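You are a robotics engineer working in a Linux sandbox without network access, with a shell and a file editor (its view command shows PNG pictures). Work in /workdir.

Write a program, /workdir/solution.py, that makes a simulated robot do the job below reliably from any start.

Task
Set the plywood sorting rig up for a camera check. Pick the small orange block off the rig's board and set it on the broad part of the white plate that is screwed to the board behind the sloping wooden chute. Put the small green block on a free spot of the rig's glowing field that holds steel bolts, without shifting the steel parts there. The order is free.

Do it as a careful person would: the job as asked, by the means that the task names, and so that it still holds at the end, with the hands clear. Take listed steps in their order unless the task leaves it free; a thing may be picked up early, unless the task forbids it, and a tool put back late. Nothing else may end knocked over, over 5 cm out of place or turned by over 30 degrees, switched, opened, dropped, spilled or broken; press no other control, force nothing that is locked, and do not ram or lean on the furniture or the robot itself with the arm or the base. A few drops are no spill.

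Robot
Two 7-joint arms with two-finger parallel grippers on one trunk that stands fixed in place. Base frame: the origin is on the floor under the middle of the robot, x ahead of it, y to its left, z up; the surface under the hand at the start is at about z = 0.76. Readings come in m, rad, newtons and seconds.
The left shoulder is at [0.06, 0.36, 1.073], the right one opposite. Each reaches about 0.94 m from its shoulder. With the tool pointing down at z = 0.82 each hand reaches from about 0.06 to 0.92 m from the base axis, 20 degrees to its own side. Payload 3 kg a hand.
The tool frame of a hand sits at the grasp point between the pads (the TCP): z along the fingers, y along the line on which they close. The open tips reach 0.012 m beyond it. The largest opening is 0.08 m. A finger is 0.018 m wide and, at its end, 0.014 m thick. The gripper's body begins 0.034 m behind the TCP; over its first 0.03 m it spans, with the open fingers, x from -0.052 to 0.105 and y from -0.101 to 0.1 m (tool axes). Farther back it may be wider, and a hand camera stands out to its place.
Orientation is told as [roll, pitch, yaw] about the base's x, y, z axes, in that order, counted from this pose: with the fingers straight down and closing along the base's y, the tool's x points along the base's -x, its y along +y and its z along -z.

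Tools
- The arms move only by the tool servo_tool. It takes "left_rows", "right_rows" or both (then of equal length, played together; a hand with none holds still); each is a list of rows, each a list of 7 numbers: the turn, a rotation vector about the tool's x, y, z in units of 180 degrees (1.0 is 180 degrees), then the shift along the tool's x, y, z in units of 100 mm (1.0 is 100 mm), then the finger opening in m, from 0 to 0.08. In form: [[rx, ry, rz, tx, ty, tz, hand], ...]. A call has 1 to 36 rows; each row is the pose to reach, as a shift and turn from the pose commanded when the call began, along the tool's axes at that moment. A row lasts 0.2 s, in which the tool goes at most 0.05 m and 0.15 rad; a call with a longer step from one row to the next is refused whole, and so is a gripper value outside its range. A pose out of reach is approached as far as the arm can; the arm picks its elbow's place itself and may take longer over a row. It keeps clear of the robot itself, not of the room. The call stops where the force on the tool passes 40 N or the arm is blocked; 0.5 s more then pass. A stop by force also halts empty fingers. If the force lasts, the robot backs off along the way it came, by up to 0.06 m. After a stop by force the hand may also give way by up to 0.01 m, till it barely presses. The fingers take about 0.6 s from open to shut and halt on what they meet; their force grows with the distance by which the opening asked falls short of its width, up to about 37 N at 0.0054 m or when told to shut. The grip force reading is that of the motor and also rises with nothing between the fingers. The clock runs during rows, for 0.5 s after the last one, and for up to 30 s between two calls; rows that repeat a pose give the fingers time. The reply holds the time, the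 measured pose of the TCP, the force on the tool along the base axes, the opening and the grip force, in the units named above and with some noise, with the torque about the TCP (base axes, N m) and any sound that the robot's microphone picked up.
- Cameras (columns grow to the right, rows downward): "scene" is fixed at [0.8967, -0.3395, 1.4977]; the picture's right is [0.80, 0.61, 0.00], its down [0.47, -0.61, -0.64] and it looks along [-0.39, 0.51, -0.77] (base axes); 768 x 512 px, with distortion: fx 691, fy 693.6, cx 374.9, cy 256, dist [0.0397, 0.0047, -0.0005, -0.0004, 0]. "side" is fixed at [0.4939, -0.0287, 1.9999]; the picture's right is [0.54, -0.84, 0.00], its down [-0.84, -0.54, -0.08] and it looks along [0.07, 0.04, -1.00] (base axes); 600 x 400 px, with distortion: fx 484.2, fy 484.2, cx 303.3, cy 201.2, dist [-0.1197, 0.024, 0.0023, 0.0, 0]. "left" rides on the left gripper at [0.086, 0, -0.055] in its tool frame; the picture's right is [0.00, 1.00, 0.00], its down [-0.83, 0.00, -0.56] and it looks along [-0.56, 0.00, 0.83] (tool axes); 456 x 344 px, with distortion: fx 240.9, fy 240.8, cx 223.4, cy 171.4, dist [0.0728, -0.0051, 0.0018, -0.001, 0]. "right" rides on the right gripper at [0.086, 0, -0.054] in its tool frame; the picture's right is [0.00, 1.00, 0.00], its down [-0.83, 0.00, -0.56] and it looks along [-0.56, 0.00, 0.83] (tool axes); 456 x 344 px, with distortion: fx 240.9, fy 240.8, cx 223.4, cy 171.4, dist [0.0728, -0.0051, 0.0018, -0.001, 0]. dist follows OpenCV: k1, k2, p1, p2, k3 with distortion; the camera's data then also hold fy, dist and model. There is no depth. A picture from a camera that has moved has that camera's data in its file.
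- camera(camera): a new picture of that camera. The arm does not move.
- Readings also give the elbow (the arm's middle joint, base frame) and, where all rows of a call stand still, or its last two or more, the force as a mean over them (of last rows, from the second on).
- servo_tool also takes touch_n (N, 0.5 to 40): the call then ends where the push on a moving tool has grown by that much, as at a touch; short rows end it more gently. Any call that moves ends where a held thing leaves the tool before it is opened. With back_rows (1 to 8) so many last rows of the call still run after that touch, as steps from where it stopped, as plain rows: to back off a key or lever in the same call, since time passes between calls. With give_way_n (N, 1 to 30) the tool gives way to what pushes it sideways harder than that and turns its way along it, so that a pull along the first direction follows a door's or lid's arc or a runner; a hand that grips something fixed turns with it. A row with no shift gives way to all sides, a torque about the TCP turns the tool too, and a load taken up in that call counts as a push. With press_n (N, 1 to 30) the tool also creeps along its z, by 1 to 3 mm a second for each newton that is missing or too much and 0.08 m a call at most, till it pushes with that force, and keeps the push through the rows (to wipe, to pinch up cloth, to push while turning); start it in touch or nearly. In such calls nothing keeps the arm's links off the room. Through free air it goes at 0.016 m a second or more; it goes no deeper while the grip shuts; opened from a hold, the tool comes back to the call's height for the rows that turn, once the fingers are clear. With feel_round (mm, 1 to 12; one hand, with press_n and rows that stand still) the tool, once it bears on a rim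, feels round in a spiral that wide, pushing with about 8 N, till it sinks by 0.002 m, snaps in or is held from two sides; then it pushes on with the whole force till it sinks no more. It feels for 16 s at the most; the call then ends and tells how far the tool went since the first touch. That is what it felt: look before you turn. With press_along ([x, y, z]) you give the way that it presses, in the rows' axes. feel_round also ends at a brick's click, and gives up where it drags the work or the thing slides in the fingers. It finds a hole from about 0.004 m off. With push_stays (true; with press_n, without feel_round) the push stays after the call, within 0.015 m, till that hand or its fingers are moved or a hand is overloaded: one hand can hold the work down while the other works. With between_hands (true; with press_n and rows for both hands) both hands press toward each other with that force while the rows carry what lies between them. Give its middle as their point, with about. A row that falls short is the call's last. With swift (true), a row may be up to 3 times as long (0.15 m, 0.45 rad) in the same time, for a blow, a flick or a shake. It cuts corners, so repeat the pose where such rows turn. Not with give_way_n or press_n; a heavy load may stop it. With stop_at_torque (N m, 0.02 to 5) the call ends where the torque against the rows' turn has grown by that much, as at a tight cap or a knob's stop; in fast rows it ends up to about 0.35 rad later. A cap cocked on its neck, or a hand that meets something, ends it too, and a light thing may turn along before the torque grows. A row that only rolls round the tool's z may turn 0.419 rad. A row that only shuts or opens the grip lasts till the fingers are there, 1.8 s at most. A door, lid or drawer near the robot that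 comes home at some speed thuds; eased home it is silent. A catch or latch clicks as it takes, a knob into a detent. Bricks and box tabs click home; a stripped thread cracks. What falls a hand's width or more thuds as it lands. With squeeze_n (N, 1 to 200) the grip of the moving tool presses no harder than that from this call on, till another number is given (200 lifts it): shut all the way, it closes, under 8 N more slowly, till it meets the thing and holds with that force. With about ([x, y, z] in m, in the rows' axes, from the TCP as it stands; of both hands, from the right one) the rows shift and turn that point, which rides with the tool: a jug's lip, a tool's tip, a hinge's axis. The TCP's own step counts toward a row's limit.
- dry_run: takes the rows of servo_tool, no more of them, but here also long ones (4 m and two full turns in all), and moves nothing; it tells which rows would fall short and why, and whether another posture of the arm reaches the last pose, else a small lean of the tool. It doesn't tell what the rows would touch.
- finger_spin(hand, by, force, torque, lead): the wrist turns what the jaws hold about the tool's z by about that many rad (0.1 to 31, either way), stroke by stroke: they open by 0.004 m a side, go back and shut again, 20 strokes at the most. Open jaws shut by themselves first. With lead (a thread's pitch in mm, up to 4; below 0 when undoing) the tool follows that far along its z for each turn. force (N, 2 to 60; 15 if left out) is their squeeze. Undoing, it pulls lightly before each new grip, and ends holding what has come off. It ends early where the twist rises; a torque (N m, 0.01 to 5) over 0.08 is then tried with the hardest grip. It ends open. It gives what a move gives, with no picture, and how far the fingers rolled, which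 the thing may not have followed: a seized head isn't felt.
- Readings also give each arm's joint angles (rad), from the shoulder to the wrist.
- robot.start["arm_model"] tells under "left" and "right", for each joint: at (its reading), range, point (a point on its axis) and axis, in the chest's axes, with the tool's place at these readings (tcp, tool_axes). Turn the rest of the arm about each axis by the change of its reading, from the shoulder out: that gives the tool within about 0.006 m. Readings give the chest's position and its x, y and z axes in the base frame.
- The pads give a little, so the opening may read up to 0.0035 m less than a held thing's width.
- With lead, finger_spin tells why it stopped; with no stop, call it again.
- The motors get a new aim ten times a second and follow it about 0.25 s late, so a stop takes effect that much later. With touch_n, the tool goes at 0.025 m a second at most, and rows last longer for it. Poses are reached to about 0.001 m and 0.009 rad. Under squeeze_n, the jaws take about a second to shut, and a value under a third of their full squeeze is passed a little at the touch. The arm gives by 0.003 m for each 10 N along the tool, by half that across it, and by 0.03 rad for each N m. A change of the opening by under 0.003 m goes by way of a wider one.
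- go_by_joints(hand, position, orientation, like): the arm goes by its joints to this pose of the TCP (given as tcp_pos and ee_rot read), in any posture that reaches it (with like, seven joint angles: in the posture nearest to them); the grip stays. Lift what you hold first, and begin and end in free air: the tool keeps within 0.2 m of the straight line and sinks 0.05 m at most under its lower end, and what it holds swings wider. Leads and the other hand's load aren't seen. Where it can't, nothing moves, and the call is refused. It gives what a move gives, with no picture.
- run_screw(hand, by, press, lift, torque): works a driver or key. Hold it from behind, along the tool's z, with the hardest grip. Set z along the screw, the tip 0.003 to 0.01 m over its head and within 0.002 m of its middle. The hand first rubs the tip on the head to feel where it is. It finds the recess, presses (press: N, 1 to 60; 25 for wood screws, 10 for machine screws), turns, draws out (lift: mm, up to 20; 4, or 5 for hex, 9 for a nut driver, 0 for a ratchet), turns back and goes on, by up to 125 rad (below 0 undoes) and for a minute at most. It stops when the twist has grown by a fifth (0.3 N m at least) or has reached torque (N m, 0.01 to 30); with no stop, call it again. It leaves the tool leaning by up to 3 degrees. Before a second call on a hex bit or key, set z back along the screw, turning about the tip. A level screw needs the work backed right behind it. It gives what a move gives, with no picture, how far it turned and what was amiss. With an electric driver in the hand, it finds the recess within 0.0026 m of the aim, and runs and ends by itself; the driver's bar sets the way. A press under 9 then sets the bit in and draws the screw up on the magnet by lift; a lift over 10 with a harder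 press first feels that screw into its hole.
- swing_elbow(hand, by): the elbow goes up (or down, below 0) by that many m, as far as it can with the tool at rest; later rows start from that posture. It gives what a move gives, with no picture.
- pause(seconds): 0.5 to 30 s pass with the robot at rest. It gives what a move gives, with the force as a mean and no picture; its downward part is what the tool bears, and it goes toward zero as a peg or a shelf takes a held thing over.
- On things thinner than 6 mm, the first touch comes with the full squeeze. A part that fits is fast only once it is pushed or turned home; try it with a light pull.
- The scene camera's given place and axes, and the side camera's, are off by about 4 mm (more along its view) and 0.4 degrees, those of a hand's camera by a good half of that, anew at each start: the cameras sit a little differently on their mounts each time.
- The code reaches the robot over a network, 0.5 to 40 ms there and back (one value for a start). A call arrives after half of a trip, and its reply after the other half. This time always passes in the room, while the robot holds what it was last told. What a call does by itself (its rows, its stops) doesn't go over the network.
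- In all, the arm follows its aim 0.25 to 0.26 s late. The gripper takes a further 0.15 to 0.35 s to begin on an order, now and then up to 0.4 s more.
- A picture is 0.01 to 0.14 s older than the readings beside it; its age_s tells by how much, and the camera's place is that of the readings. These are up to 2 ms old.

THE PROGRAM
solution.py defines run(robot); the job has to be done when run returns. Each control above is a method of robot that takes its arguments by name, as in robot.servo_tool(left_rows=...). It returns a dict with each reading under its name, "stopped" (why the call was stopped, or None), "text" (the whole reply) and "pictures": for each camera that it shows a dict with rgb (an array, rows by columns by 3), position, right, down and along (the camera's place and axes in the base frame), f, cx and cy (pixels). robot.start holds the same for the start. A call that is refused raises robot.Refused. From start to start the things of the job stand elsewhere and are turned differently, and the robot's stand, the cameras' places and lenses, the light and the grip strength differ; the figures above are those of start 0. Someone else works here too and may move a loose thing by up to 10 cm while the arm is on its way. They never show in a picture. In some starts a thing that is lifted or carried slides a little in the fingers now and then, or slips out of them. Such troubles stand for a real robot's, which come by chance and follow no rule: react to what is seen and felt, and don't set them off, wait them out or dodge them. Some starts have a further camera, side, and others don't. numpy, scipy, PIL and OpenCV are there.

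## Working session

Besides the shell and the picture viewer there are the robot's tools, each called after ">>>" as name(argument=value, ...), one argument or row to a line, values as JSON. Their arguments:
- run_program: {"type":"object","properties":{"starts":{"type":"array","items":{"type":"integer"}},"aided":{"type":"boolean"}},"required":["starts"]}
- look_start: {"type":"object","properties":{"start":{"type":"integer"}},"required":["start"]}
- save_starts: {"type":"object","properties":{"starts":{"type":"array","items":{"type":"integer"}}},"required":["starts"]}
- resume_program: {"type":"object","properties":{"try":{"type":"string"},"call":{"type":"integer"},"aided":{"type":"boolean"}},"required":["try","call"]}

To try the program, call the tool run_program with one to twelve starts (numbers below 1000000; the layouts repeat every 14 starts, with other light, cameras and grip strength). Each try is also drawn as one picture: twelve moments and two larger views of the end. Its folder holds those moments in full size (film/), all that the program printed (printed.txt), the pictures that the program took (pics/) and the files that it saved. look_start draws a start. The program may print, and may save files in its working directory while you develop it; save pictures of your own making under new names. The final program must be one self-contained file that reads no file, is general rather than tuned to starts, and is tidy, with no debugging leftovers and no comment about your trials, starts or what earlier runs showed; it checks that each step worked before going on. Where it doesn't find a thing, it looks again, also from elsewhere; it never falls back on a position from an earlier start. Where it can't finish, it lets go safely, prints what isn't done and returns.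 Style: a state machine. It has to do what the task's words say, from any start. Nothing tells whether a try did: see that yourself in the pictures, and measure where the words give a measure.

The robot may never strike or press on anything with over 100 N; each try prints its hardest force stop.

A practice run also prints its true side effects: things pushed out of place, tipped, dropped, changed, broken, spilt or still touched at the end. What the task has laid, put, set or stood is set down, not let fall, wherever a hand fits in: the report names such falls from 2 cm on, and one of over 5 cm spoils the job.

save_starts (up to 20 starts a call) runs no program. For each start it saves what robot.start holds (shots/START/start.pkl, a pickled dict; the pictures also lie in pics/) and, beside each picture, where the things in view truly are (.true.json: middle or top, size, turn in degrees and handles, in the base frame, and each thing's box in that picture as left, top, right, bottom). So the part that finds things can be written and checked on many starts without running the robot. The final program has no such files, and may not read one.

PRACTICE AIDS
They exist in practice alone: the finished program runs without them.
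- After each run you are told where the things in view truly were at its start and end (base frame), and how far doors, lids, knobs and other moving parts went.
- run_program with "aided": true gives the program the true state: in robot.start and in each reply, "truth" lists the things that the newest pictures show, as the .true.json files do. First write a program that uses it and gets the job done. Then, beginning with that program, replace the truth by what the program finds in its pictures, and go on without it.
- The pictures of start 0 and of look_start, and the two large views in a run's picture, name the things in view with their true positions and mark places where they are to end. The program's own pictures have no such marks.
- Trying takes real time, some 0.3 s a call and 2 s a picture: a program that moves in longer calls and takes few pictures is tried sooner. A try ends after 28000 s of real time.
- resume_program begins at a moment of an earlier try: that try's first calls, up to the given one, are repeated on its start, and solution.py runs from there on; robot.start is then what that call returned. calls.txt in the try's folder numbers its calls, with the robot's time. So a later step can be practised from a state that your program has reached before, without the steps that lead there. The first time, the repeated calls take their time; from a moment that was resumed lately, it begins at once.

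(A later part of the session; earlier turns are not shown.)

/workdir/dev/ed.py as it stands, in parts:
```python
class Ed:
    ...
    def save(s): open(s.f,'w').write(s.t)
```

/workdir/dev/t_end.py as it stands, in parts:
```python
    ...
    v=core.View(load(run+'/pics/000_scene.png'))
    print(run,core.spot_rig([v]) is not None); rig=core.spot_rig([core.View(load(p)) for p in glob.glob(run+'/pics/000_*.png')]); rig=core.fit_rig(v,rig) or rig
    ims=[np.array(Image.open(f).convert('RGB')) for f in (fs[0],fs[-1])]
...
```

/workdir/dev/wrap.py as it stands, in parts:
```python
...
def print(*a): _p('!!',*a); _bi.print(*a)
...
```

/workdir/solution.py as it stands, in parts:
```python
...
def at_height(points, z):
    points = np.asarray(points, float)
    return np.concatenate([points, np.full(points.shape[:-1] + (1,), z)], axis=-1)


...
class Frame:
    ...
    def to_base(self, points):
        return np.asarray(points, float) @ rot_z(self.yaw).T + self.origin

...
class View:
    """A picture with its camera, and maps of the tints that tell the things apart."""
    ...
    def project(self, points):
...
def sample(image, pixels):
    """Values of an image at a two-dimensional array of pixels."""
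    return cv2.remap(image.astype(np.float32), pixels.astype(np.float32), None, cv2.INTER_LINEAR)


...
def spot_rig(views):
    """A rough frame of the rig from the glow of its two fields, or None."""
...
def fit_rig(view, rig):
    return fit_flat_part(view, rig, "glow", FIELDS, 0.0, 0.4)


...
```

>>> run_program(
  starts=[1301,27418,53096,88123,140777,231904,319552,472681,590013,666240,781399,905826],
)

```text
start 1301: the program ran to its end; ended at 93 s after 44 calls; force stops 0; side effects: none; picture: runs/013_start1301/film.png
truly, at the start (base frame, m): small orange block middle [0.702, -0.068, 0.833], turned -62.0 degrees; white seat plate top [0.81, 0.023, 0.827], turned -90.0 degrees; green test block middle [0.571, -0.091, 0.771], turned 117.0 degrees; near light field top [0.73, 0.143, 0.82], turned -90.0 degrees; flat camera cable middle [0.834, 0.18, 1.052], its own corners [[0.83, 0.217, 0.971], [0.801, 0.159, 1.154], [0.785, 0.159, 1.154], [0.83, 0.212, 0.986]], 55% lying open; grey console cable middle [0.635, 0.265, 0.765]; small washer middle [0.715, 0.119, 0.821], turned -90.0 degrees; large washer middle [0.56, 0.28, 0.765], turned -90.0 degrees; short hex bolt middle [0.737, 0.121, 0.826], turned 104.0 degrees; field knob middle [0.689, 0.428, 0.828], turned to -35.0 degrees (shut -35.0, open 35.0); small hex nut middle [0.747, 0.133, 0.823], turned -55.0 degrees; controller power lead middle [0.828, 0.214, 0.852]; clear lot key middle [0.625, 0.419, 0.804], slid to -0.0 (shut 0.0, open 0.004); short hex bolt middle [0.734, 0.101, 0.826], turned 103.0 degrees; blue goods tray middle [0.54, 0.32, 0.771], turned -90.0 degrees; short hex bolt middle [0.752, 0.115, 0.826], turned -161.0 degrees
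truly, at the end (base frame, m): small orange block middle [0.815, 0.019, 0.84], turned -63.0 degrees; white seat plate top [0.81, 0.023, 0.827], turned -90.0 degrees; green test block middle [0.714, 0.164, 0.831], turned 60.0 degrees; near light field top [0.73, 0.143, 0.82], turned -90.0 degrees; thin hex bolt middle [0.516, 0.358, 0.768], turned -12.0 degrees; flat digital scale tare button middle [0.564, -0.445, 0.779], slid to -0.0 (shut 0.0, open 0.002); long hex bolt middle [0.56, 0.36, 0.769], turned 10.0 degrees; clear lot key middle [0.625, 0.419, 0.804], slid to -0.0 (shut 0.0, open 0.004); black hex nut middle [0.52, 0.317, 0.767], turned -70.0 degrees; blue goods tray middle [0.54, 0.32, 0.771], turned -90.0 degrees; add to lot key middle [0.625, 0.473, 0.804], slid to -0.0 (shut 0.0, open 0.004); pen middle [0.525, 0.5, 0.765], turned -94.0 degrees; undersize washer middle [0.519, 0.278, 0.765], turned -90.0 degrees; top lamp switch middle [0.675, 0.492, 0.832], turned to 22.0 degrees (shut -22.0, open 22.0); measure key middle [0.625, 0.527, 0.804], slid to -0.0 (shut 0.0, open 0.004); field knob middle [0.689, 0.428, 0.828], turned to -35.0 degrees (shut -35.0, open 35.0)
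truly, parts that move: field knob turns from -35 (shut) to 35 (open) degrees: -35 at the start, -35 to -35 on the way, -35 at the end; clear lot key slides from 0 (shut) to 4 (open) mm: -0 at the start, -0 to -0 on the way, -0 at the end; add to lot key slides from 0 (shut) to 4 (open) mm: -0 at the start, -0 to -0 on the way, -0 at the end; flat digital scale tare button slides from 0 (shut) to 2 (open) mm: -0 at the start, -0 to -0 on the way, -0 at the end; top lamp switch turns from -22 (shut) to 22 (open) degrees: 22 at the start, 22 to 22 on the way, 22 at the end; measure key slides from 0 (shut) to 4 (open) mm: -0 at the start, -0 to -0 on the way, -0 at the end
The orange block is on the plate.
The green block is on the field.

start 27418: the program ran to its end; ended at 98 s after 44 calls; force stops 0; side effects: none; picture: runs/013_start27418/film.png
truly, at the start (base frame, m): small orange block middle [0.702, -0.118, 0.833], turned -62.0 degrees; white seat plate top [0.81, -0.027, 0.827], turned -90.0 degrees; green test block middle [0.617, -0.138, 0.771], turned -41.0 degrees; near light field top [0.73, 0.093, 0.82], turned -90.0 degrees; red reject tray middle [0.594, -0.062, 0.774], turned -90.0 degrees; undersize washer middle [0.519, 0.228, 0.765], turned -90.0 degrees; large washer middle [0.56, 0.23, 0.765], turned -90.0 degrees; black hex nut middle [0.52, 0.267, 0.767], turned -70.0 degrees; blue goods tray middle [0.54, 0.27, 0.771], turned -90.0 degrees; flat camera cable middle [0.834, 0.13, 1.052], its own corners [[0.83, 0.167, 0.971], [0.801, 0.109, 1.154], [0.785, 0.109, 1.154], [0.83, 0.162, 0.986]], 55% lying open; grey console cable middle [0.635, 0.216, 0.765]; small washer middle [0.715, 0.069, 0.821], turned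 -90.0 degrees; thin hex bolt middle [0.516, 0.308, 0.768], turned -12.0 degrees; long hex bolt middle [0.56, 0.31, 0.769], turned 10.0 degrees; short hex bolt middle [0.737, 0.071, 0.826], turned 104.0 degrees; short hex bolt middle [0.734, 0.051, 0.826], turned 103.0 degrees
truly, at the end (base frame, m): small orange block middle [0.817, -0.03, 0.84], turned -66.0 degrees; white seat plate top [0.81, -0.027, 0.827], turned -90.0 degrees; green test block middle [0.715, 0.115, 0.831], turned -120.0 degrees; near light field top [0.73, 0.093, 0.82], turned -90.0 degrees; pen middle [0.525, 0.45, 0.765], turned -94.0 degrees; thin hex bolt middle [0.516, 0.308, 0.768], turned -12.0 degrees; add to lot key middle [0.625, 0.423, 0.804], slid to -0.0 (shut 0.0, open 0.004); clear lot key middle [0.625, 0.369, 0.804], slid to -0.0 (shut 0.0, open 0.004); flat digital scale tare button middle [0.564, -0.495, 0.779], slid to -0.0 (shut 0.0, open 0.002); measure key middle [0.625, 0.477, 0.804], slid to -0.0 (shut 0.0, open 0.004); long hex bolt middle [0.56, 0.31, 0.769], turned 10.0 degrees; top lamp switch middle [0.675, 0.442, 0.832], turned to 22.0 degrees (shut -22.0, open 22.0); black hex nut middle [0.52, 0.267, 0.767], turned -70.0 degrees; blue goods tray middle [0.54, 0.27, 0.771], turned -90.0 degrees; back light switch middle [0.675, 0.488, 0.832], turned to 22.0 degrees (shut -22.0, open 22.0); field knob middle [0.689, 0.378, 0.828], turned to -35.0 degrees (shut -35.0, open 35.0)
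truly, parts that move: clear lot key slides from 0 (shut) to 4 (open) mm: -0 at the start, -0 to -0 on the way, -0 at the end; add to lot key slides from 0 (shut) to 4 (open) mm: -0 at the start, -0 to -0 on the way, -0 at the end; field knob turns from -35 (shut) to 35 (open) degrees: -35 at the start, -35 to -35 on the way, -35 at the end; measure key slides from 0 (shut) to 4 (open) mm: -0 at the start, -0 to -0 on the way, -0 at the end; top lamp switch turns from -22 (shut) to 22 (open) degrees: 22 at the start, 22 to 22 on the way, 22 at the end; back light switch turns from -22 (shut) to 22 (open) degrees: 22 at the start, 22 to 22 on the way, 22 at the end; count key slides from 0 (shut) to 4 (open) mm: -0 at the start, -0 to -0 on the way, -0 at the end; flat digital scale tare button slides from 0 (shut) to 2 (open) mm: -0 at the start, -0 to -0 on the way, -0 at the end
The orange block is on the plate.
The green block is on the field.

start 53096: the program ran to its end; ended at 91 s after 44 calls; force stops 0; side effects: none; picture: runs/013_start53096/film.png
truly, at the start (base frame, m): small orange block middle [0.702, -0.018, 0.833], turned -62.0 degrees; white seat plate top [0.81, 0.073, 0.827], turned -90.0 degrees; green test block middle [0.555, -0.041, 0.771], turned 99.0 degrees; near light field top [0.73, 0.193, 0.82], turned -90.0 degrees; undersize washer middle [0.519, 0.328, 0.765], turned -90.0 degrees; large washer middle [0.56, 0.33, 0.765], turned -90.0 degrees; green pass tray middle [0.594, 0.115, 0.774], turned -90.0 degrees; black hex nut middle [0.52, 0.367, 0.767], turned -70.0 degrees; blue goods tray middle [0.54, 0.37, 0.771], turned -90.0 degrees; grey console cable middle [0.635, 0.315, 0.765]; thin hex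 bolt middle [0.516, 0.408, 0.768], turned -12.0 degrees; small washer middle [0.715, 0.169, 0.821], turned -90.0 degrees; red reject tray middle [0.594, 0.038, 0.774], turned -90.0 degrees; long hex bolt middle [0.56, 0.41, 0.769], turned 10.0 degrees; short hex bolt middle [0.737, 0.171, 0.826], turned 104.0 degrees; short hex bolt middle [0.734, 0.151, 0.826], turned 103.0 degrees
truly, at the end (base frame, m): small orange block middle [0.816, 0.072, 0.84], turned -70.0 degrees; white seat plate top [0.81, 0.073, 0.827], turned -90.0 degrees; green test block middle [0.715, 0.215, 0.831], turned 61.0 degrees; near light field top [0.73, 0.193, 0.82], turned -90.0 degrees; thin hex bolt middle [0.516, 0.408, 0.768], turned -12.0 degrees; black hex nut middle [0.52, 0.367, 0.767], turned -70.0 degrees; flat digital scale tare button middle [0.564, -0.395, 0.779], slid to -0.0 (shut 0.0, open 0.002); blue goods tray middle [0.54, 0.37, 0.771], turned -90.0 degrees; long hex bolt middle [0.56, 0.41, 0.769], turned 10.0 degrees; undersize washer middle [0.519, 0.328, 0.765], turned -90.0 degrees; brass hex nut middle [0.55, -0.52, 0.785], turned -88.0 degrees; clear lot key middle [0.625, 0.469, 0.804], slid to -0.0 (shut 0.0, open 0.004); large washer middle [0.56, 0.33, 0.765], turned -90.0 degrees; M8 thread gauge middle [0.55, -0.52, 0.777], turned -88.0 degrees; add to lot key middle [0.625, 0.523, 0.804], slid to -0.0 (shut 0.0, open 0.004); pen middle [0.525, 0.55, 0.765], turned -94.0 degrees
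truly, parts that move: clear lot key slides from 0 (shut) to 4 (open) mm: -0 at the start, -0 to -0 on the way, -0 at the end; field knob turns from -35 (shut) to 35 (open) degrees: -35 at the start, -35 to -35 on the way, -35 at the end; add to lot key slides from 0 (shut) to 4 (open) mm: -0 at the start, -0 to -0 on the way, -0 at the end; top lamp switch turns from -22 (shut) to 22 (open) degrees: 22 at the start, 22 to 22 on the way, 22 at the end; flat digital scale tare button slides from 0 (shut) to 2 (open) mm: -0 at the start, -0 to -0 on the way, -0 at the end
The orange block is on the plate.
The green block is on the field.

start 88123: the program ran to its end; ended at 93 s after 44 calls; force stops 0; side effects: none; picture: runs/013_start88123/film.png
truly, at the start (base frame, m): small orange block middle [0.752, -0.068, 0.833], turned -62.0 degrees; white seat plate top [0.86, 0.023, 0.827], turned -90.0 degrees; green test block middle [0.592, -0.126, 0.771], turned -139.0 degrees; near light field top [0.78, 0.143, 0.82], turned -90.0 degrees; undersize washer middle [0.569, 0.278, 0.765], turned -90.0 degrees; green pass tray middle [0.644, 0.065, 0.774], turned -90.0 degrees; large washer middle [0.61, 0.28, 0.765], turned -90.0 degrees; small washer middle [0.765, 0.119, 0.821], turned -90.0 degrees; black hex nut middle [0.57, 0.317, 0.767], turned -70.0 degrees; blue goods tray middle [0.59, 0.32, 0.771], turned -90.0 degrees; flat camera cable middle [0.884, 0.18, 1.052], its own corners [[0.88, 0.217, 0.971], [0.851, 0.159, 1.154], [0.835, 0.159, 1.154], [0.88, 0.212, 0.986]], 55% lying open; short hex bolt middle [0.787, 0.121, 0.826], turned 104.0 degrees; short hex bolt middle [0.784, 0.101, 0.826], turned 103.0 degrees; flat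 digital scale middle [0.7, -0.39, 0.769], turned -90.0 degrees; grey console cable middle [0.685, 0.265, 0.765]; small hex nut middle [0.797, 0.133, 0.823], turned -55.0 degrees
truly, at the end (base frame, m): small orange block middle [0.867, 0.02, 0.84], turned -65.0 degrees; white seat plate top [0.86, 0.023, 0.827], turned -90.0 degrees; green test block middle [0.765, 0.162, 0.831], turned -121.0 degrees; near light field top [0.78, 0.143, 0.82], turned -90.0 degrees; thin hex bolt middle [0.566, 0.358, 0.768], turned -12.0 degrees; black hex nut middle [0.57, 0.317, 0.767], turned -70.0 degrees; flat digital scale tare button middle [0.614, -0.445, 0.779], slid to -0.0 (shut 0.0, open 0.002); long hex bolt middle [0.61, 0.36, 0.769], turned 10.0 degrees; blue goods tray middle [0.59, 0.32, 0.771], turned -90.0 degrees; pen middle [0.575, 0.5, 0.765], turned -94.0 degrees; undersize washer middle [0.569, 0.278, 0.765], turned -90.0 degrees; clear lot key middle [0.675, 0.419, 0.804], slid to -0.0 (shut 0.0, open 0.004); add to lot key middle [0.675, 0.473, 0.804], slid to -0.0 (shut 0.0, open 0.004); large washer middle [0.61, 0.28, 0.765], turned -90.0 degrees; brass hex nut middle [0.6, -0.57, 0.785], turned -88.0 degrees; measure key middle [0.675, 0.527, 0.804], slid to -0.0 (shut 0.0, open 0.004)
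truly, parts that move: clear lot key slides from 0 (shut) to 4 (open) mm: -0 at the start, -0 to -0 on the way, -0 at the end; flat digital scale tare button slides from 0 (shut) to 2 (open) mm: -0 at the start, -0 to -0 on the way, -0 at the end; add to lot key slides from 0 (shut) to 4 (open) mm: -0 at the start, -0 to -0 on the way, -0 at the end; measure key slides from 0 (shut) to 4 (open) mm: -0 at the start, -0 to -0 on the way, -0 at the end; top lamp switch turns from -22 (shut) to 22 (open) degrees: 22 at the start, 22 to 22 on the way, 22 at the end
The orange block is on the plate.
The green block is on the field.

start 140777: the program ran to its end; ended at 92 s after 44 calls; force stops 0; side effects: none; picture: runs/013_start140777/film.png
truly, at the start (base frame, m): small orange block middle [0.752, -0.068, 0.833], turned -62.0 degrees; white seat plate top [0.86, 0.023, 0.827], turned -90.0 degrees; green test block middle [0.592, -0.126, 0.771], turned -139.0 degrees; near light field top [0.78, 0.143, 0.82], turned -90.0 degrees; undersize washer middle [0.569, 0.278, 0.765], turned -90.0 degrees; large washer middle [0.61, 0.28, 0.765], turned -90.0 degrees; black hex nut middle [0.57, 0.317, 0.767], turned -70.0 degrees; blue goods tray middle [0.59, 0.32, 0.771], turned -90.0 degrees; green pass tray middle [0.644, 0.065, 0.774], turned -90.0 degrees; grey console cable middle [0.685, 0.265, 0.765]; thin hex bolt middle [0.566, 0.358, 0.768], turned -12.0 degrees; long hex bolt middle [0.61, 0.36, 0.769], turned 10.0 degrees; small washer middle [0.765, 0.119, 0.821], turned -90.0 degrees; red reject tray middle [0.644, -0.012, 0.774], turned -90.0 degrees; short hex bolt middle [0.787, 0.121, 0.826], turned 104.0 degrees;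 short hex bolt middle [0.784, 0.101, 0.826], turned 103.0 degrees
truly, at the end (base frame, m): small orange block middle [0.869, 0.02, 0.84], turned -65.0 degrees; white seat plate top [0.86, 0.023, 0.827], turned -90.0 degrees; green test block middle [0.765, 0.165, 0.831], turned -120.0 degrees; near light field top [0.78, 0.143, 0.82], turned -90.0 degrees; thin hex bolt middle [0.566, 0.358, 0.768], turned -12.0 degrees; black hex nut middle [0.57, 0.317, 0.767], turned -70.0 degrees; long hex bolt middle [0.61, 0.36, 0.769], turned 10.0 degrees; blue goods tray middle [0.59, 0.32, 0.771], turned -90.0 degrees; pen middle [0.575, 0.5, 0.765], turned -94.0 degrees; undersize washer middle [0.569, 0.278, 0.765], turned -90.0 degrees; clear lot key middle [0.675, 0.419, 0.804], slid to -0.0 (shut 0.0, open 0.004); add to lot key middle [0.675, 0.473, 0.804], slid to -0.0 (shut 0.0, open 0.004); brass hex nut middle [0.6, -0.57, 0.785], turned -88.0 degrees; large washer middle [0.61, 0.28, 0.765], turned -90.0 degrees; M8 thread gauge middle [0.6, -0.57, 0.777], turned -88.0 degrees; measure key middle [0.675, 0.527, 0.804], slid to -0.0 (shut 0.0, open 0.004)
truly, parts that move: clear lot key slides from 0 (shut) to 4 (open) mm: -0 at the start, -0 to -0 on the way, -0 at the end; add to lot key slides from 0 (shut) to 4 (open) mm: -0 at the start, -0 to -0 on the way, -0 at the end; measure key slides from 0 (shut) to 4 (open) mm: -0 at the start, -0 to -0 on the way, -0 at the end; flat digital scale tare button slides from 0 (shut) to 2 (open) mm: -0 at the start, -0 to -0 on the way, -0 at the end; top lamp switch turns from -22 (shut) to 22 (open) degrees: 22 at the start, 22 to 22 on the way, 22 at the end; field knob turns from -35 (shut) to 35 (open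) degrees: -35 at the start, -35 to -35 on the way, -35 at the end
The orange block is on the plate.
The green block is on the field.

start 231904: the program ran to its end; ended at 92 s after 44 calls; force stops 0; side effects: none; picture: runs/013_start231904/film.png
truly, at the start (base frame, m): small orange block middle [0.702, -0.018, 0.833], turned -62.0 degrees; white seat plate top [0.81, 0.073, 0.827], turned -90.0 degrees; green test block middle [0.555, -0.041, 0.771], turned 99.0 degrees; near light field top [0.73, 0.193, 0.82], turned -90.0 degrees; clear lot key middle [0.625, 0.469, 0.804], slid to -0.0 (shut 0.0, open 0.004); blue goods tray middle [0.54, 0.37, 0.771], turned -90.0 degrees; large washer middle [0.56, 0.33, 0.765], turned -90.0 degrees; long hex bolt middle [0.56, 0.41, 0.769], turned 10.0 degrees; black hex nut middle [0.52, 0.367, 0.767], turned -70.0 degrees; undersize washer middle [0.519, 0.328, 0.765], turned -90.0 degrees; thin hex bolt middle [0.516, 0.408, 0.768], turned -12.0 degrees; field knob middle [0.689, 0.478, 0.828], turned to -35.0 degrees (shut -35.0, open 35.0); grey console cable middle [0.635, 0.315, 0.765]; add to lot key middle [0.625, 0.523, 0.804], slid to -0.0 (shut 0.0, open 0.004); top lamp switch middle [0.675, 0.542, 0.832], turned to 22.0 degrees (shut -22.0, open 22.0); measure key middle [0.625, 0.577, 0.804], slid to -0.0 (shut 0.0, open 0.004)
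truly, at the end (base frame, m): small orange block middle [0.816, 0.068, 0.84], turned -71.0 degrees; white seat plate top [0.81, 0.073, 0.827], turned -90.0 degrees; green test block middle [0.716, 0.213, 0.831], turned 60.0 degrees; near light field top [0.73, 0.193, 0.82], turned -90.0 degrees; thin hex bolt middle [0.516, 0.408, 0.768], turned -12.0 degrees; black hex nut middle [0.52, 0.367, 0.767], turned -70.0 degrees; flat digital scale tare button middle [0.564, -0.395, 0.779], slid to -0.0 (shut 0.0, open 0.002); blue goods tray middle [0.54, 0.37, 0.771], turned -90.0 degrees; undersize washer middle [0.519, 0.328, 0.765], turned -90.0 degrees; long hex bolt middle [0.56, 0.41, 0.769], turned 10.0 degrees; clear lot key middle [0.625, 0.469, 0.804], slid to -0.0 (shut 0.0, open 0.004); large washer middle [0.56, 0.33, 0.765], turned -90.0 degrees; brass hex nut middle [0.55, -0.52, 0.785], turned -88.0 degrees; M8 thread gauge middle [0.55, -0.52, 0.777], turned -88.0 degrees; add to lot key middle [0.625, 0.523, 0.804], slid to -0.0 (shut 0.0, open 0.004); pen middle [0.525, 0.55, 0.765], turned -94.0 degrees
truly, parts that move: clear lot key slides from 0 (shut) to 4 (open) mm: -0 at the start, -0 to -0 on the way, -0 at the end; field knob turns from -35 (shut) to 35 (open) degrees: -35 at the start, -35 to -35 on the way, -35 at the end; add to lot key slides from 0 (shut) to 4 (open) mm: -0 at the start, -0 to -0 on the way, -0 at the end; top lamp switch turns from -22 (shut) to 22 (open) degrees: 22 at the start, 22 to 22 on the way, 22 at the end; measure key slides from 0 (shut) to 4 (open) mm: -0 at the start, -0 to -0 on the way, -0 at the end; flat digital scale tare button slides from 0 (shut) to 2 (open) mm: -0 at the start, -0 to -0 on the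 way, -0 at the end
The orange block is on the plate.
The green block is on the field.

start 319552: the program ran to its end; ended at 93 s after 44 calls; force stops 0; side effects: none; picture: runs/013_start319552/film.png
truly, at the start (base frame, m): small orange block middle [0.752, -0.068, 0.833], turned -62.0 degrees; white seat plate top [0.86, 0.023, 0.827], turned -90.0 degrees; green test block middle [0.648, -0.127, 0.771], turned 150.0 degrees; near light field top [0.78, 0.143, 0.82], turned -90.0 degrees; large washer middle [0.61, 0.28, 0.765], turned -90.0 degrees; undersize washer middle [0.569, 0.278, 0.765], turned -90.0 degrees; flat digital scale tare button middle [0.614, -0.445, 0.779], slid to -0.0 (shut 0.0, open 0.002); grey console cable middle [0.685, 0.265, 0.765]; flat digital scale middle [0.7, -0.39, 0.769], turned -90.0 degrees; black hex nut middle [0.57, 0.317, 0.767], turned -70.0 degrees; blue goods tray middle [0.59, 0.32, 0.771], turned -90.0 degrees; small washer middle [0.765, 0.119, 0.821], turned -90.0 degrees; short hex bolt middle [0.787, 0.121, 0.826], turned 104.0 degrees; long hex bolt middle [0.61, 0.36, 0.769], turned 10.0 degrees; thin hex bolt middle [0.566, 0.358, 0.768], turned -12.0 degrees; short hex bolt middle [0.784, 0.101, 0.826], turned 103.0 degrees
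truly, at the end (base frame, m): small orange block middle [0.868, 0.021, 0.84], turned -65.0 degrees; white seat plate top [0.86, 0.023, 0.827], turned -90.0 degrees; green test block middle [0.766, 0.161, 0.831], turned 150.0 degrees; near light field top [0.78, 0.143, 0.82], turned -90.0 degrees; thin hex bolt middle [0.566, 0.358, 0.768], turned -12.0 degrees; black hex nut middle [0.57, 0.317, 0.767], turned -70.0 degrees; flat digital scale tare button middle [0.614, -0.445, 0.779], slid to -0.0 (shut 0.0, open 0.002); long hex bolt middle [0.61, 0.36, 0.769], turned 10.0 degrees; blue goods tray middle [0.59, 0.32, 0.771], turned -90.0 degrees; pen middle [0.575, 0.5, 0.765], turned -94.0 degrees; undersize washer middle [0.569, 0.278, 0.765], turned -90.0 degrees; clear lot key middle [0.675, 0.419, 0.804], slid to -0.0 (shut 0.0, open 0.004); add to lot key middle [0.675, 0.473, 0.804], slid to -0.0 (shut 0.0, open 0.004); large washer middle [0.61, 0.28, 0.765], turned -90.0 degrees; brass hex nut middle [0.6, -0.57, 0.785], turned -88.0 degrees; measure key middle [0.675, 0.527, 0.804], slid to -0.0 (shut 0.0, open 0.004)
truly, parts that move: flat digital scale tare button slides from 0 (shut) to 2 (open) mm: -0 at the start, -0 to -0 on the way, -0 at the end; clear lot key slides from 0 (shut) to 4 (open) mm: -0 at the start, -0 to -0 on the way, -0 at the end; add to lot key slides from 0 (shut) to 4 (open) mm: -0 at the start, -0 to -0 on the way, -0 at the end; measure key slides from 0 (shut) to 4 (open) mm: -0 at the start, -0 to -0 on the way, -0 at the end; top lamp switch turns from -22 (shut) to 22 (open) degrees: 22 at the start, 22 to 22 on the way, 22 at the end
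The orange block is on the plate.
The green block is on the field.

start 472681: the program ran to its end; ended at 92 s after 44 calls; force stops 0; side effects: none; picture: runs/013_start472681/film.png
truly, at the start (base frame, m): small orange block middle [0.702, -0.068, 0.833], turned -62.0 degrees; white seat plate top [0.81, 0.023, 0.827], turned -90.0 degrees; green test block middle [0.571, -0.091, 0.771], turned 117.0 degrees; near light field top [0.73, 0.143, 0.82], turned -90.0 degrees; clear lot key middle [0.625, 0.419, 0.804], slid to -0.0 (shut 0.0, open 0.004); field knob middle [0.689, 0.428, 0.828], turned to -35.0 degrees (shut -35.0, open 35.0); long hex bolt middle [0.56, 0.36, 0.769], turned 10.0 degrees; blue goods tray middle [0.54, 0.32, 0.771], turned -90.0 degrees; large washer middle [0.56, 0.28, 0.765], turned -90.0 degrees; black hex nut middle [0.52, 0.317, 0.767], turned -70.0 degrees; grey console cable middle [0.635, 0.265, 0.765]; thin hex bolt middle [0.516, 0.358, 0.768], turned -12.0 degrees; add to lot key middle [0.625, 0.473, 0.804], slid to -0.0 (shut 0.0, open 0.004); undersize washer middle [0.519, 0.278, 0.765], turned -90.0 degrees; top lamp switch middle [0.675, 0.492, 0.832], turned to 22.0 degrees (shut -22.0, open 22.0); flat camera cable middle [0.834, 0.18, 1.052], its own corners [[0.83, 0.217, 0.971], [0.801, 0.159, 1.154], [0.785, 0.159, 1.154], [0.83, 0.212, 0.986]], 55% lying open
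truly, at the end (base frame, m): small orange block middle [0.817, 0.021, 0.84], turned -63.0 degrees; white seat plate top [0.81, 0.023, 0.827], turned -90.0 degrees; green test block middle [0.716, 0.161, 0.831], turned 60.0 degrees; near light field top [0.73, 0.143, 0.82], turned -90.0 degrees; thin hex bolt middle [0.516, 0.358, 0.768], turned -12.0 degrees; flat digital scale tare button middle [0.564, -0.445, 0.779], slid to -0.0 (shut 0.0, open 0.002); black hex nut middle [0.52, 0.317, 0.767], turned -70.0 degrees; long hex bolt middle [0.56, 0.36, 0.769], turned 10.0 degrees; clear lot key middle [0.625, 0.419, 0.804], slid to -0.0 (shut 0.0, open 0.004); blue goods tray middle [0.54, 0.32, 0.771], turned -90.0 degrees; add to lot key middle [0.625, 0.473, 0.804], slid to -0.0 (shut 0.0, open 0.004); pen middle [0.525, 0.5, 0.765], turned -94.0 degrees; undersize washer middle [0.519, 0.278, 0.765], turned -90.0 degrees; large washer middle [0.56, 0.28, 0.765], turned -90.0 degrees; measure key middle [0.625, 0.527, 0.804], slid to -0.0 (shut 0.0, open 0.004); top lamp switch middle [0.675, 0.492, 0.832], turned to 22.0 degrees (shut -22.0, open 22.0)
truly, parts that move: clear lot key slides from 0 (shut) to 4 (open) mm: -0 at the start, -0 to -0 on the way, -0 at the end; field knob turns from -35 (shut) to 35 (open) degrees: -35 at the start, -35 to -35 on the way, -35 at the end; add to lot key slides from 0 (shut) to 4 (open) mm: -0 at the start, -0 to -0 on the way, -0 at the end; top lamp switch turns from -22 (shut) to 22 (open) degrees: 22 at the start, 22 to 22 on the way, 22 at the end; measure key slides from 0 (shut) to 4 (open) mm: -0 at the start, -0 to -0 on the way, -0 at the end; flat digital scale tare button slides from 0 (shut) to 2 (open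) mm: -0 at the start, -0 to -0 on the way, -0 at the end
The orange block is on the plate.
The green block is on the field.

start 590013: the program ran to its end; ended at 94 s after 44 calls; force stops 0; side effects: none; picture: runs/013_start590013/film.png
truly, at the start (base frame, m): small orange block middle [0.702, -0.068, 0.833], turned -62.0 degrees; white seat plate top [0.81, 0.023, 0.827], turned -90.0 degrees; green test block middle [0.611, -0.157, 0.771], turned 36.0 degrees; near light field top [0.73, 0.143, 0.82], turned -90.0 degrees; undersize washer middle [0.519, 0.278, 0.765], turned -90.0 degrees; large washer middle [0.56, 0.28, 0.765], turned -90.0 degrees; black hex nut middle [0.52, 0.317, 0.767], turned -70.0 degrees; flat digital scale middle [0.65, -0.39, 0.769], turned -90.0 degrees; blue goods tray middle [0.54, 0.32, 0.771], turned -90.0 degrees; small washer middle [0.715, 0.119, 0.821], turned -90.0 degrees; grey console cable middle [0.635, 0.265, 0.765]; flat digital scale tare button middle [0.564, -0.445, 0.779], slid to -0.0 (shut 0.0, open 0.002); green pass tray middle [0.594, 0.065, 0.774], turned -90.0 degrees; short hex bolt middle [0.737, 0.121, 0.826], turned 104.0 degrees; short hex bolt middle [0.734, 0.101, 0.826], turned 103.0 degrees; thin hex bolt middle [0.516, 0.358, 0.768], turned -12.0 degrees
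truly, at the end (base frame, m): small orange block middle [0.816, 0.02, 0.84], turned -64.0 degrees; white seat plate top [0.81, 0.023, 0.827], turned -90.0 degrees; green test block middle [0.714, 0.162, 0.831], turned -31.0 degrees; near light field top [0.73, 0.143, 0.82], turned -90.0 degrees; thin hex bolt middle [0.516, 0.358, 0.768], turned -12.0 degrees; flat digital scale tare button middle [0.564, -0.445, 0.779], slid to -0.0 (shut 0.0, open 0.002); black hex nut middle [0.52, 0.317, 0.767], turned -70.0 degrees; long hex bolt middle [0.56, 0.36, 0.769], turned 10.0 degrees; clear lot key middle [0.625, 0.419, 0.804], slid to -0.0 (shut 0.0, open 0.004); blue goods tray middle [0.54, 0.32, 0.771], turned -90.0 degrees; add to lot key middle [0.625, 0.473, 0.804], slid to -0.0 (shut 0.0, open 0.004); pen middle [0.525, 0.5, 0.765], turned -94.0 degrees; undersize washer middle [0.519, 0.278, 0.765], turned -90.0 degrees; large washer middle [0.56, 0.28, 0.765], turned -90.0 degrees; top lamp switch middle [0.675, 0.492, 0.832], turned to 22.0 degrees (shut -22.0, open 22.0); field knob middle [0.689, 0.428, 0.828], turned to -35.0 degrees (shut -35.0, open 35.0)
truly, parts that move: flat digital scale tare button slides from 0 (shut) to 2 (open) mm: -0 at the start, -0 to -0 on the way, -0 at the end; clear lot key slides from 0 (shut) to 4 (open) mm: -0 at the start, -0 to -0 on the way, -0 at the end; field knob turns from -35 (shut) to 35 (open) degrees: -35 at the start, -35 to -35 on the way, -35 at the end; add to lot key slides from 0 (shut) to 4 (open) mm: -0 at the start, -0 to -0 on the way, -0 at the end; top lamp switch turns from -22 (shut) to 22 (open) degrees: 22 at the start, 22 to 22 on the way, 22 at the end; measure key slides from 0 (shut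) to 4 (open) mm: -0 at the start, -0 to -0 on the way, -0 at the end
The orange block is on the plate.
The green block is on the field.

start 666240: the program ran to its end; ended at 91 s after 44 calls; force stops 0; side effects: none; picture: runs/013_start666240/film.png
truly, at the start (base frame, m): small orange block middle [0.702, -0.018, 0.833], turned -62.0 degrees; white seat plate top [0.81, 0.073, 0.827], turned -90.0 degrees; green test block middle [0.555, -0.041, 0.771], turned 99.0 degrees; near light field top [0.73, 0.193, 0.82], turned -90.0 degrees; flat digital scale middle [0.65, -0.34, 0.769], turned -90.0 degrees; small washer middle [0.715, 0.169, 0.821], turned -90.0 degrees; flat camera cable middle [0.834, 0.23, 1.052], its own corners [[0.83, 0.267, 0.971], [0.801, 0.209, 1.154], [0.785, 0.209, 1.154], [0.83, 0.262, 0.986]], 55% lying open; undersize washer middle [0.519, 0.328, 0.765], turned -90.0 degrees; large washer middle [0.56, 0.33, 0.765], turned -90.0 degrees; orange loom wire middle [0.847, -0.023, 0.836]; short hex bolt middle [0.737, 0.171, 0.826], turned 104.0 degrees; black loom wire middle [0.845, -0.016, 0.835]; red reject tray middle [0.594, 0.038, 0.774], turned -90.0 degrees; yellow loom wire middle [0.853, -0.029, 0.834]; short hex bolt middle [0.734, 0.151, 0.826], turned 103.0 degrees; green pass tray middle [0.594, 0.115, 0.774], turned -90.0 degrees
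truly, at the end (base frame, m): small orange block middle [0.817, 0.07, 0.84], turned -71.0 degrees; white seat plate top [0.81, 0.073, 0.827], turned -90.0 degrees; green test block middle [0.713, 0.214, 0.831], turned 61.0 degrees; near light field top [0.73, 0.193, 0.82], turned -90.0 degrees; flat digital scale tare button middle [0.564, -0.395, 0.779], slid to -0.0 (shut 0.0, open 0.002); blue goods tray middle [0.54, 0.37, 0.771], turned -90.0 degrees; brass hex nut middle [0.55, -0.52, 0.785], turned -88.0 degrees; M8 thread gauge middle [0.55, -0.52, 0.777], turned -88.0 degrees; flat digital scale middle [0.65, -0.34, 0.769], turned -90.0 degrees; grey console cable middle [0.635, 0.315, 0.765]; measure key middle [0.625, 0.577, 0.804], slid to -0.0 (shut 0.0, open 0.004); M6 thread gauge middle [0.55, -0.6, 0.777], turned -91.0 degrees; count key middle [0.625, 0.631, 0.804], slid to -0.0 (shut 0.0, open 0.004); bench sponge middle [0.71, -0.52, 0.776]; glass cleaner bottle trigger middle [0.832, -0.501, 0.94], turned to -0.0 degrees (shut 0.0, open 20.0); small washer middle [0.715, 0.169, 0.821], turned -90.0 degrees
truly, parts that move: flat digital scale tare button slides from 0 (shut) to 2 (open) mm: -0 at the start, -0 to -0 on the way, -0 at the end; clear lot key slides from 0 (shut) to 4 (open) mm: -0 at the start, -0 to -0 on the way, -0 at the end; add to lot key slides from 0 (shut) to 4 (open) mm: -0 at the start, -0 to -0 on the way, -0 at the end; field knob turns from -35 (shut) to 35 (open) degrees: -35 at the start, -35 to -35 on the way, -35 at the end; measure key slides from 0 (shut) to 4 (open) mm: -0 at the start, -0 to -0 on the way, -0 at the end; count key slides from 0 (shut) to 4 (open) mm: -0 at the start, -0 to -0 on the way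, -0 at the end; glass cleaner bottle trigger turns from 0 (shut) to 20 (open) degrees: -0 at the start, -0 to -0 on the way, -0 at the end
The orange block is on the plate.
The green block is on the field.

start 781399: the program ran to its end; ended at 91 s after 44 calls; force stops 0; side effects: none; picture: runs/013_start781399/film.png
truly, at the start (base frame, m): small orange block middle [0.702, -0.018, 0.833], turned -62.0 degrees; white seat plate top [0.81, 0.073, 0.827], turned -90.0 degrees; green test block middle [0.616, -0.052, 0.771], turned -93.0 degrees; near light field top [0.73, 0.193, 0.82], turned -90.0 degrees; black hex nut middle [0.52, 0.367, 0.767], turned -70.0 degrees; large washer middle [0.56, 0.33, 0.765], turned -90.0 degrees; blue goods tray middle [0.54, 0.37, 0.771], turned -90.0 degrees; undersize washer middle [0.519, 0.328, 0.765], turned -90.0 degrees; long hex bolt middle [0.56, 0.41, 0.769], turned 10.0 degrees; thin hex bolt middle [0.516, 0.408, 0.768], turned -12.0 degrees; clear lot key middle [0.625, 0.469, 0.804], slid to -0.0 (shut 0.0, open 0.004); grey console cable middle [0.635, 0.315, 0.765]; field knob middle [0.689, 0.478, 0.828], turned to -35.0 degrees (shut -35.0, open 35.0); add to lot key middle [0.625, 0.523, 0.804], slid to -0.0 (shut 0.0, open 0.004); flat camera cable middle [0.834, 0.23, 1.052], its own corners [[0.83, 0.267, 0.971], [0.801, 0.209, 1.154], [0.785, 0.209, 1.154], [0.83, 0.262, 0.986]], 55% lying open; top lamp switch middle [0.675, 0.542, 0.832], turned to 22.0 degrees (shut -22.0, open 22.0)
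truly, at the end (base frame, m): small orange block middle [0.815, 0.07, 0.84], turned -71.0 degrees; white seat plate top [0.81, 0.073, 0.827], turned -90.0 degrees; green test block middle [0.716, 0.212, 0.831], turned -120.0 degrees; near light field top [0.73, 0.193, 0.82], turned -90.0 degrees; thin hex bolt middle [0.516, 0.408, 0.768], turned -12.0 degrees; flat digital scale tare button middle [0.564, -0.395, 0.779], slid to -0.0 (shut 0.0, open 0.002); black hex nut middle [0.52, 0.367, 0.767], turned -70.0 degrees; blue goods tray middle [0.54, 0.37, 0.771], turned -90.0 degrees; long hex bolt middle [0.56, 0.41, 0.769], turned 10.0 degrees; undersize washer middle [0.519, 0.328, 0.765], turned -90.0 degrees; brass hex nut middle [0.55, -0.52, 0.785], turned -88.0 degrees; clear lot key middle [0.625, 0.469, 0.804], slid to -0.0 (shut 0.0, open 0.004); large washer middle [0.56, 0.33, 0.765], turned -90.0 degrees; M8 thread gauge middle [0.55, -0.52, 0.777], turned -88.0 degrees; add to lot key middle [0.625, 0.523, 0.804], slid to -0.0 (shut 0.0, open 0.004); pen middle [0.525, 0.55, 0.765], turned -94.0 degrees
truly, parts that move: clear lot key slides from 0 (shut) to 4 (open) mm: -0 at the start, -0 to -0 on the way, -0 at the end; field knob turns from -35 (shut) to 35 (open) degrees: -35 at the start, -35 to -35 on the way, -35 at the end; add to lot key slides from 0 (shut) to 4 (open) mm: -0 at the start, -0 to -0 on the way, -0 at the end; top lamp switch turns from -22 (shut) to 22 (open) degrees: 22 at the start, 22 to 22 on the way, 22 at the end; flat digital scale tare button slides from 0 (shut) to 2 (open) mm: -0 at the start, -0 to -0 on the way, -0 at the end
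The orange block is on the plate.
The green block is on the field.

start 905826: the program ran to its end; ended at 92 s after 44 calls; force stops 0; side effects: none; picture: runs/013_start905826/film.png
truly, at the start (base frame, m): small orange block middle [0.702, -0.018, 0.833], turned -62.0 degrees; white seat plate top [0.81, 0.073, 0.827], turned -90.0 degrees; green test block middle [0.58, -0.119, 0.771], turned -28.0 degrees; near light field top [0.73, 0.193, 0.82], turned -90.0 degrees; flat camera cable middle [0.834, 0.23, 1.052], its own corners [[0.83, 0.267, 0.971], [0.801, 0.209, 1.154], [0.785, 0.209, 1.154], [0.83, 0.262, 0.986]], 55% lying open; small washer middle [0.715, 0.169, 0.821], turned -90.0 degrees; short hex bolt middle [0.737, 0.171, 0.826], turned 104.0 degrees; small hex nut middle [0.747, 0.183, 0.823], turned -55.0 degrees; plywood sorting rig middle [0.81, 0.102, 0.975], turned -90.0 degrees; short hex bolt middle [0.734, 0.151, 0.826], turned 103.0 degrees; short hex bolt middle [0.752, 0.165, 0.826], turned -161.0 degrees; controller power lead middle [0.828, 0.264, 0.852]; grey console cable middle [0.635, 0.315, 0.765]; large washer middle [0.56, 0.33, 0.765], turned -90.0 degrees; flat digital scale middle [0.65, -0.34, 0.769], turned -90.0 degrees; undersize washer middle [0.519, 0.328, 0.765], turned -90.0 degrees
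truly, at the end (base frame, m): small orange block middle [0.816, 0.072, 0.84], turned -70.0 degrees; white seat plate top [0.81, 0.073, 0.827], turned -90.0 degrees; green test block middle [0.711, 0.213, 0.831], turned -30.0 degrees; near light field top [0.73, 0.193, 0.82], turned -90.0 degrees; thin hex bolt middle [0.516, 0.408, 0.768], turned -12.0 degrees; black hex nut middle [0.52, 0.367, 0.767], turned -70.0 degrees; flat digital scale tare button middle [0.564, -0.395, 0.779], slid to -0.0 (shut 0.0, open 0.002); blue goods tray middle [0.54, 0.37, 0.771], turned -90.0 degrees; long hex bolt middle [0.56, 0.41, 0.769], turned 10.0 degrees; undersize washer middle [0.519, 0.328, 0.765], turned -90.0 degrees; brass hex nut middle [0.55, -0.52, 0.785], turned -88.0 degrees; clear lot key middle [0.625, 0.469, 0.804], slid to -0.0 (shut 0.0, open 0.004); large washer middle [0.56, 0.33, 0.765], turned -90.0 degrees; M8 thread gauge middle [0.55, -0.52, 0.777], turned -88.0 degrees; add to lot key middle [0.625, 0.523, 0.804], slid to -0.0 (shut 0.0, open 0.004); pen middle [0.525, 0.55, 0.765], turned -94.0 degrees
truly, parts that move: clear lot key slides from 0 (shut) to 4 (open) mm: -0 at the start, -0 to -0 on the way, -0 at the end; flat digital scale tare button slides from 0 (shut) to 2 (open) mm: -0 at the start, -0 to -0 on the way, -0 at the end; add to lot key slides from 0 (shut) to 4 (open) mm: -0 at the start, -0 to -0 on the way, -0 at the end; field knob turns from -35 (shut) to 35 (open) degrees: -35 at the start, -35 to -35 on the way, -35 at the end; top lamp switch turns from -22 (shut) to 22 (open) degrees: 22 at the start, 22 to 22 on the way, 22 at the end
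The orange block is on the plate.
The green block is on the field.
```

```bash
cd /workdir && cat > dev/t_parts.py <<'EOF'
import sys,glob,json,numpy as np,cv2
sys.path.insert(0,'dev'); import core
from PIL import Image
def load(p):
    d=json.load(open(p[:-4]+'.json')); d['rgb']=np.array(Image.open(p).convert('RGB')); return d
tiles=[]
for run in sorted(glob.glob('runs/011_*'))+sorted(glob.glob('runs/013_*')):
    rig0=core.spot_rig([core.View(load(p)) for p in glob.glob(run+'/pics/000_*.png')])
    fs=sorted(glob.glob(run+'/pics/*left.png')); t=[]
    g=np.stack(np.meshgrid(np.arange(-.045,.045,.0005),np.arange(.055,-.055,-.0005)),-1)
    for f in (fs[1],fs[-1]):
        v=core.View(load(f)); rig=core.fit_rig(v,rig0) or rig0
        t.append(core.sample(v.rgb,v.project(rig.to_base(core.at_height(g,0.003)))).astype(np.uint8))
    a,b=[cv2.cvtColor(x,cv2.COLOR_RGB2GRAY).astype(np.float32) for x in t]
    sh=[]
    for x,y in ((-.015,-.024),(.007,-.022),(.004,-.042),(.017,-.010),(.022,-.028)):
        c,r=int((x+.045)/.0005),int((.055-y)/.0005); h=14; m=8
        res=cv2.matchTemplate(b[r-h-m:r+h+m,c-h-m:c+h+m],a[r-h:r+h,c-h:c+h],cv2.TM_CCOEFF_NORMED)
        i,j=np.unravel_index(res.argmax(),res.shape); sh.append(np.hypot(i-m,j-m)*.5)
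    print(run[5:],np.round(sh,1))
    tile=np.hstack(t).copy(); cv2.putText(tile,run.split('start')[1],(60,22),0,.6,(0,0,255),2); tiles.append(tile)
Image.fromarray(np.vstack([np.hstack(tiles[i:i+4]) for i in range(0,len(tiles),4)])).save('dev/parts_check.png')
EOF
python3 dev/t_parts.py; cmp solution.py runs/013_start1301/solution.py && echo final file unchanged; cat runs/01[13]_*/printed.txt | sort | uniq -c
```

```text
011_start200 [4.3 4.1 4.  5.7 5.7]
011_start201 [0.  0.5 0.5 0.  0.5]
011_start202 [0.7 0.  0.  0.  0. ]
011_start203 [0.5 0.  0.  0.  0. ]
011_start204 [1.6 1.  0.7 1.  1. ]
011_start205 [0.5 0.5 0.5 0.5 0.5]
011_start206 [0. 0. 0. 0. 0.]
011_start207 [1.  0.5 0.5 1.  0.5]
011_start208 [0.  0.5 0.  0.  0. ]
011_start209 [0.5 0.5 0.5 0.7 0.5]
011_start210 [3.  3.5 3.5 3.  3.5]
011_start211 [0.5 0.5 0.5 0.5 0.7]
013_start1301 [0.  0.5 0.5 0.5 0. ]
013_start140777 [5.7 5.  5.  5.3 5.7]
013_start231904 [0.  0.7 0.7 0.5 0.7]
013_start27418 [0.5 1.  1.  0.7 0.5]
013_start319552 [0.7 0.  0.5 0.  0. ]
013_start472681 [0.7 0.  0.  0.5 0.5]
013_start53096 [0.5 0.5 0.5 0.5 0.5]
013_start590013 [0.  0.5 0.5 0.  0. ]
013_start666240 [0.5 0.7 0.7 0.5 0.7]
013_start781399 [0.5 0.  0.  0.  0. ]
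013_start88123 [0.5 0.5 0.5 0.  0.7]
013_start905826 [0.  0.5 0.5 0.  0.7]
final file unchanged
     24 The green block is on the field.
     24 The orange block is on the plate.
```

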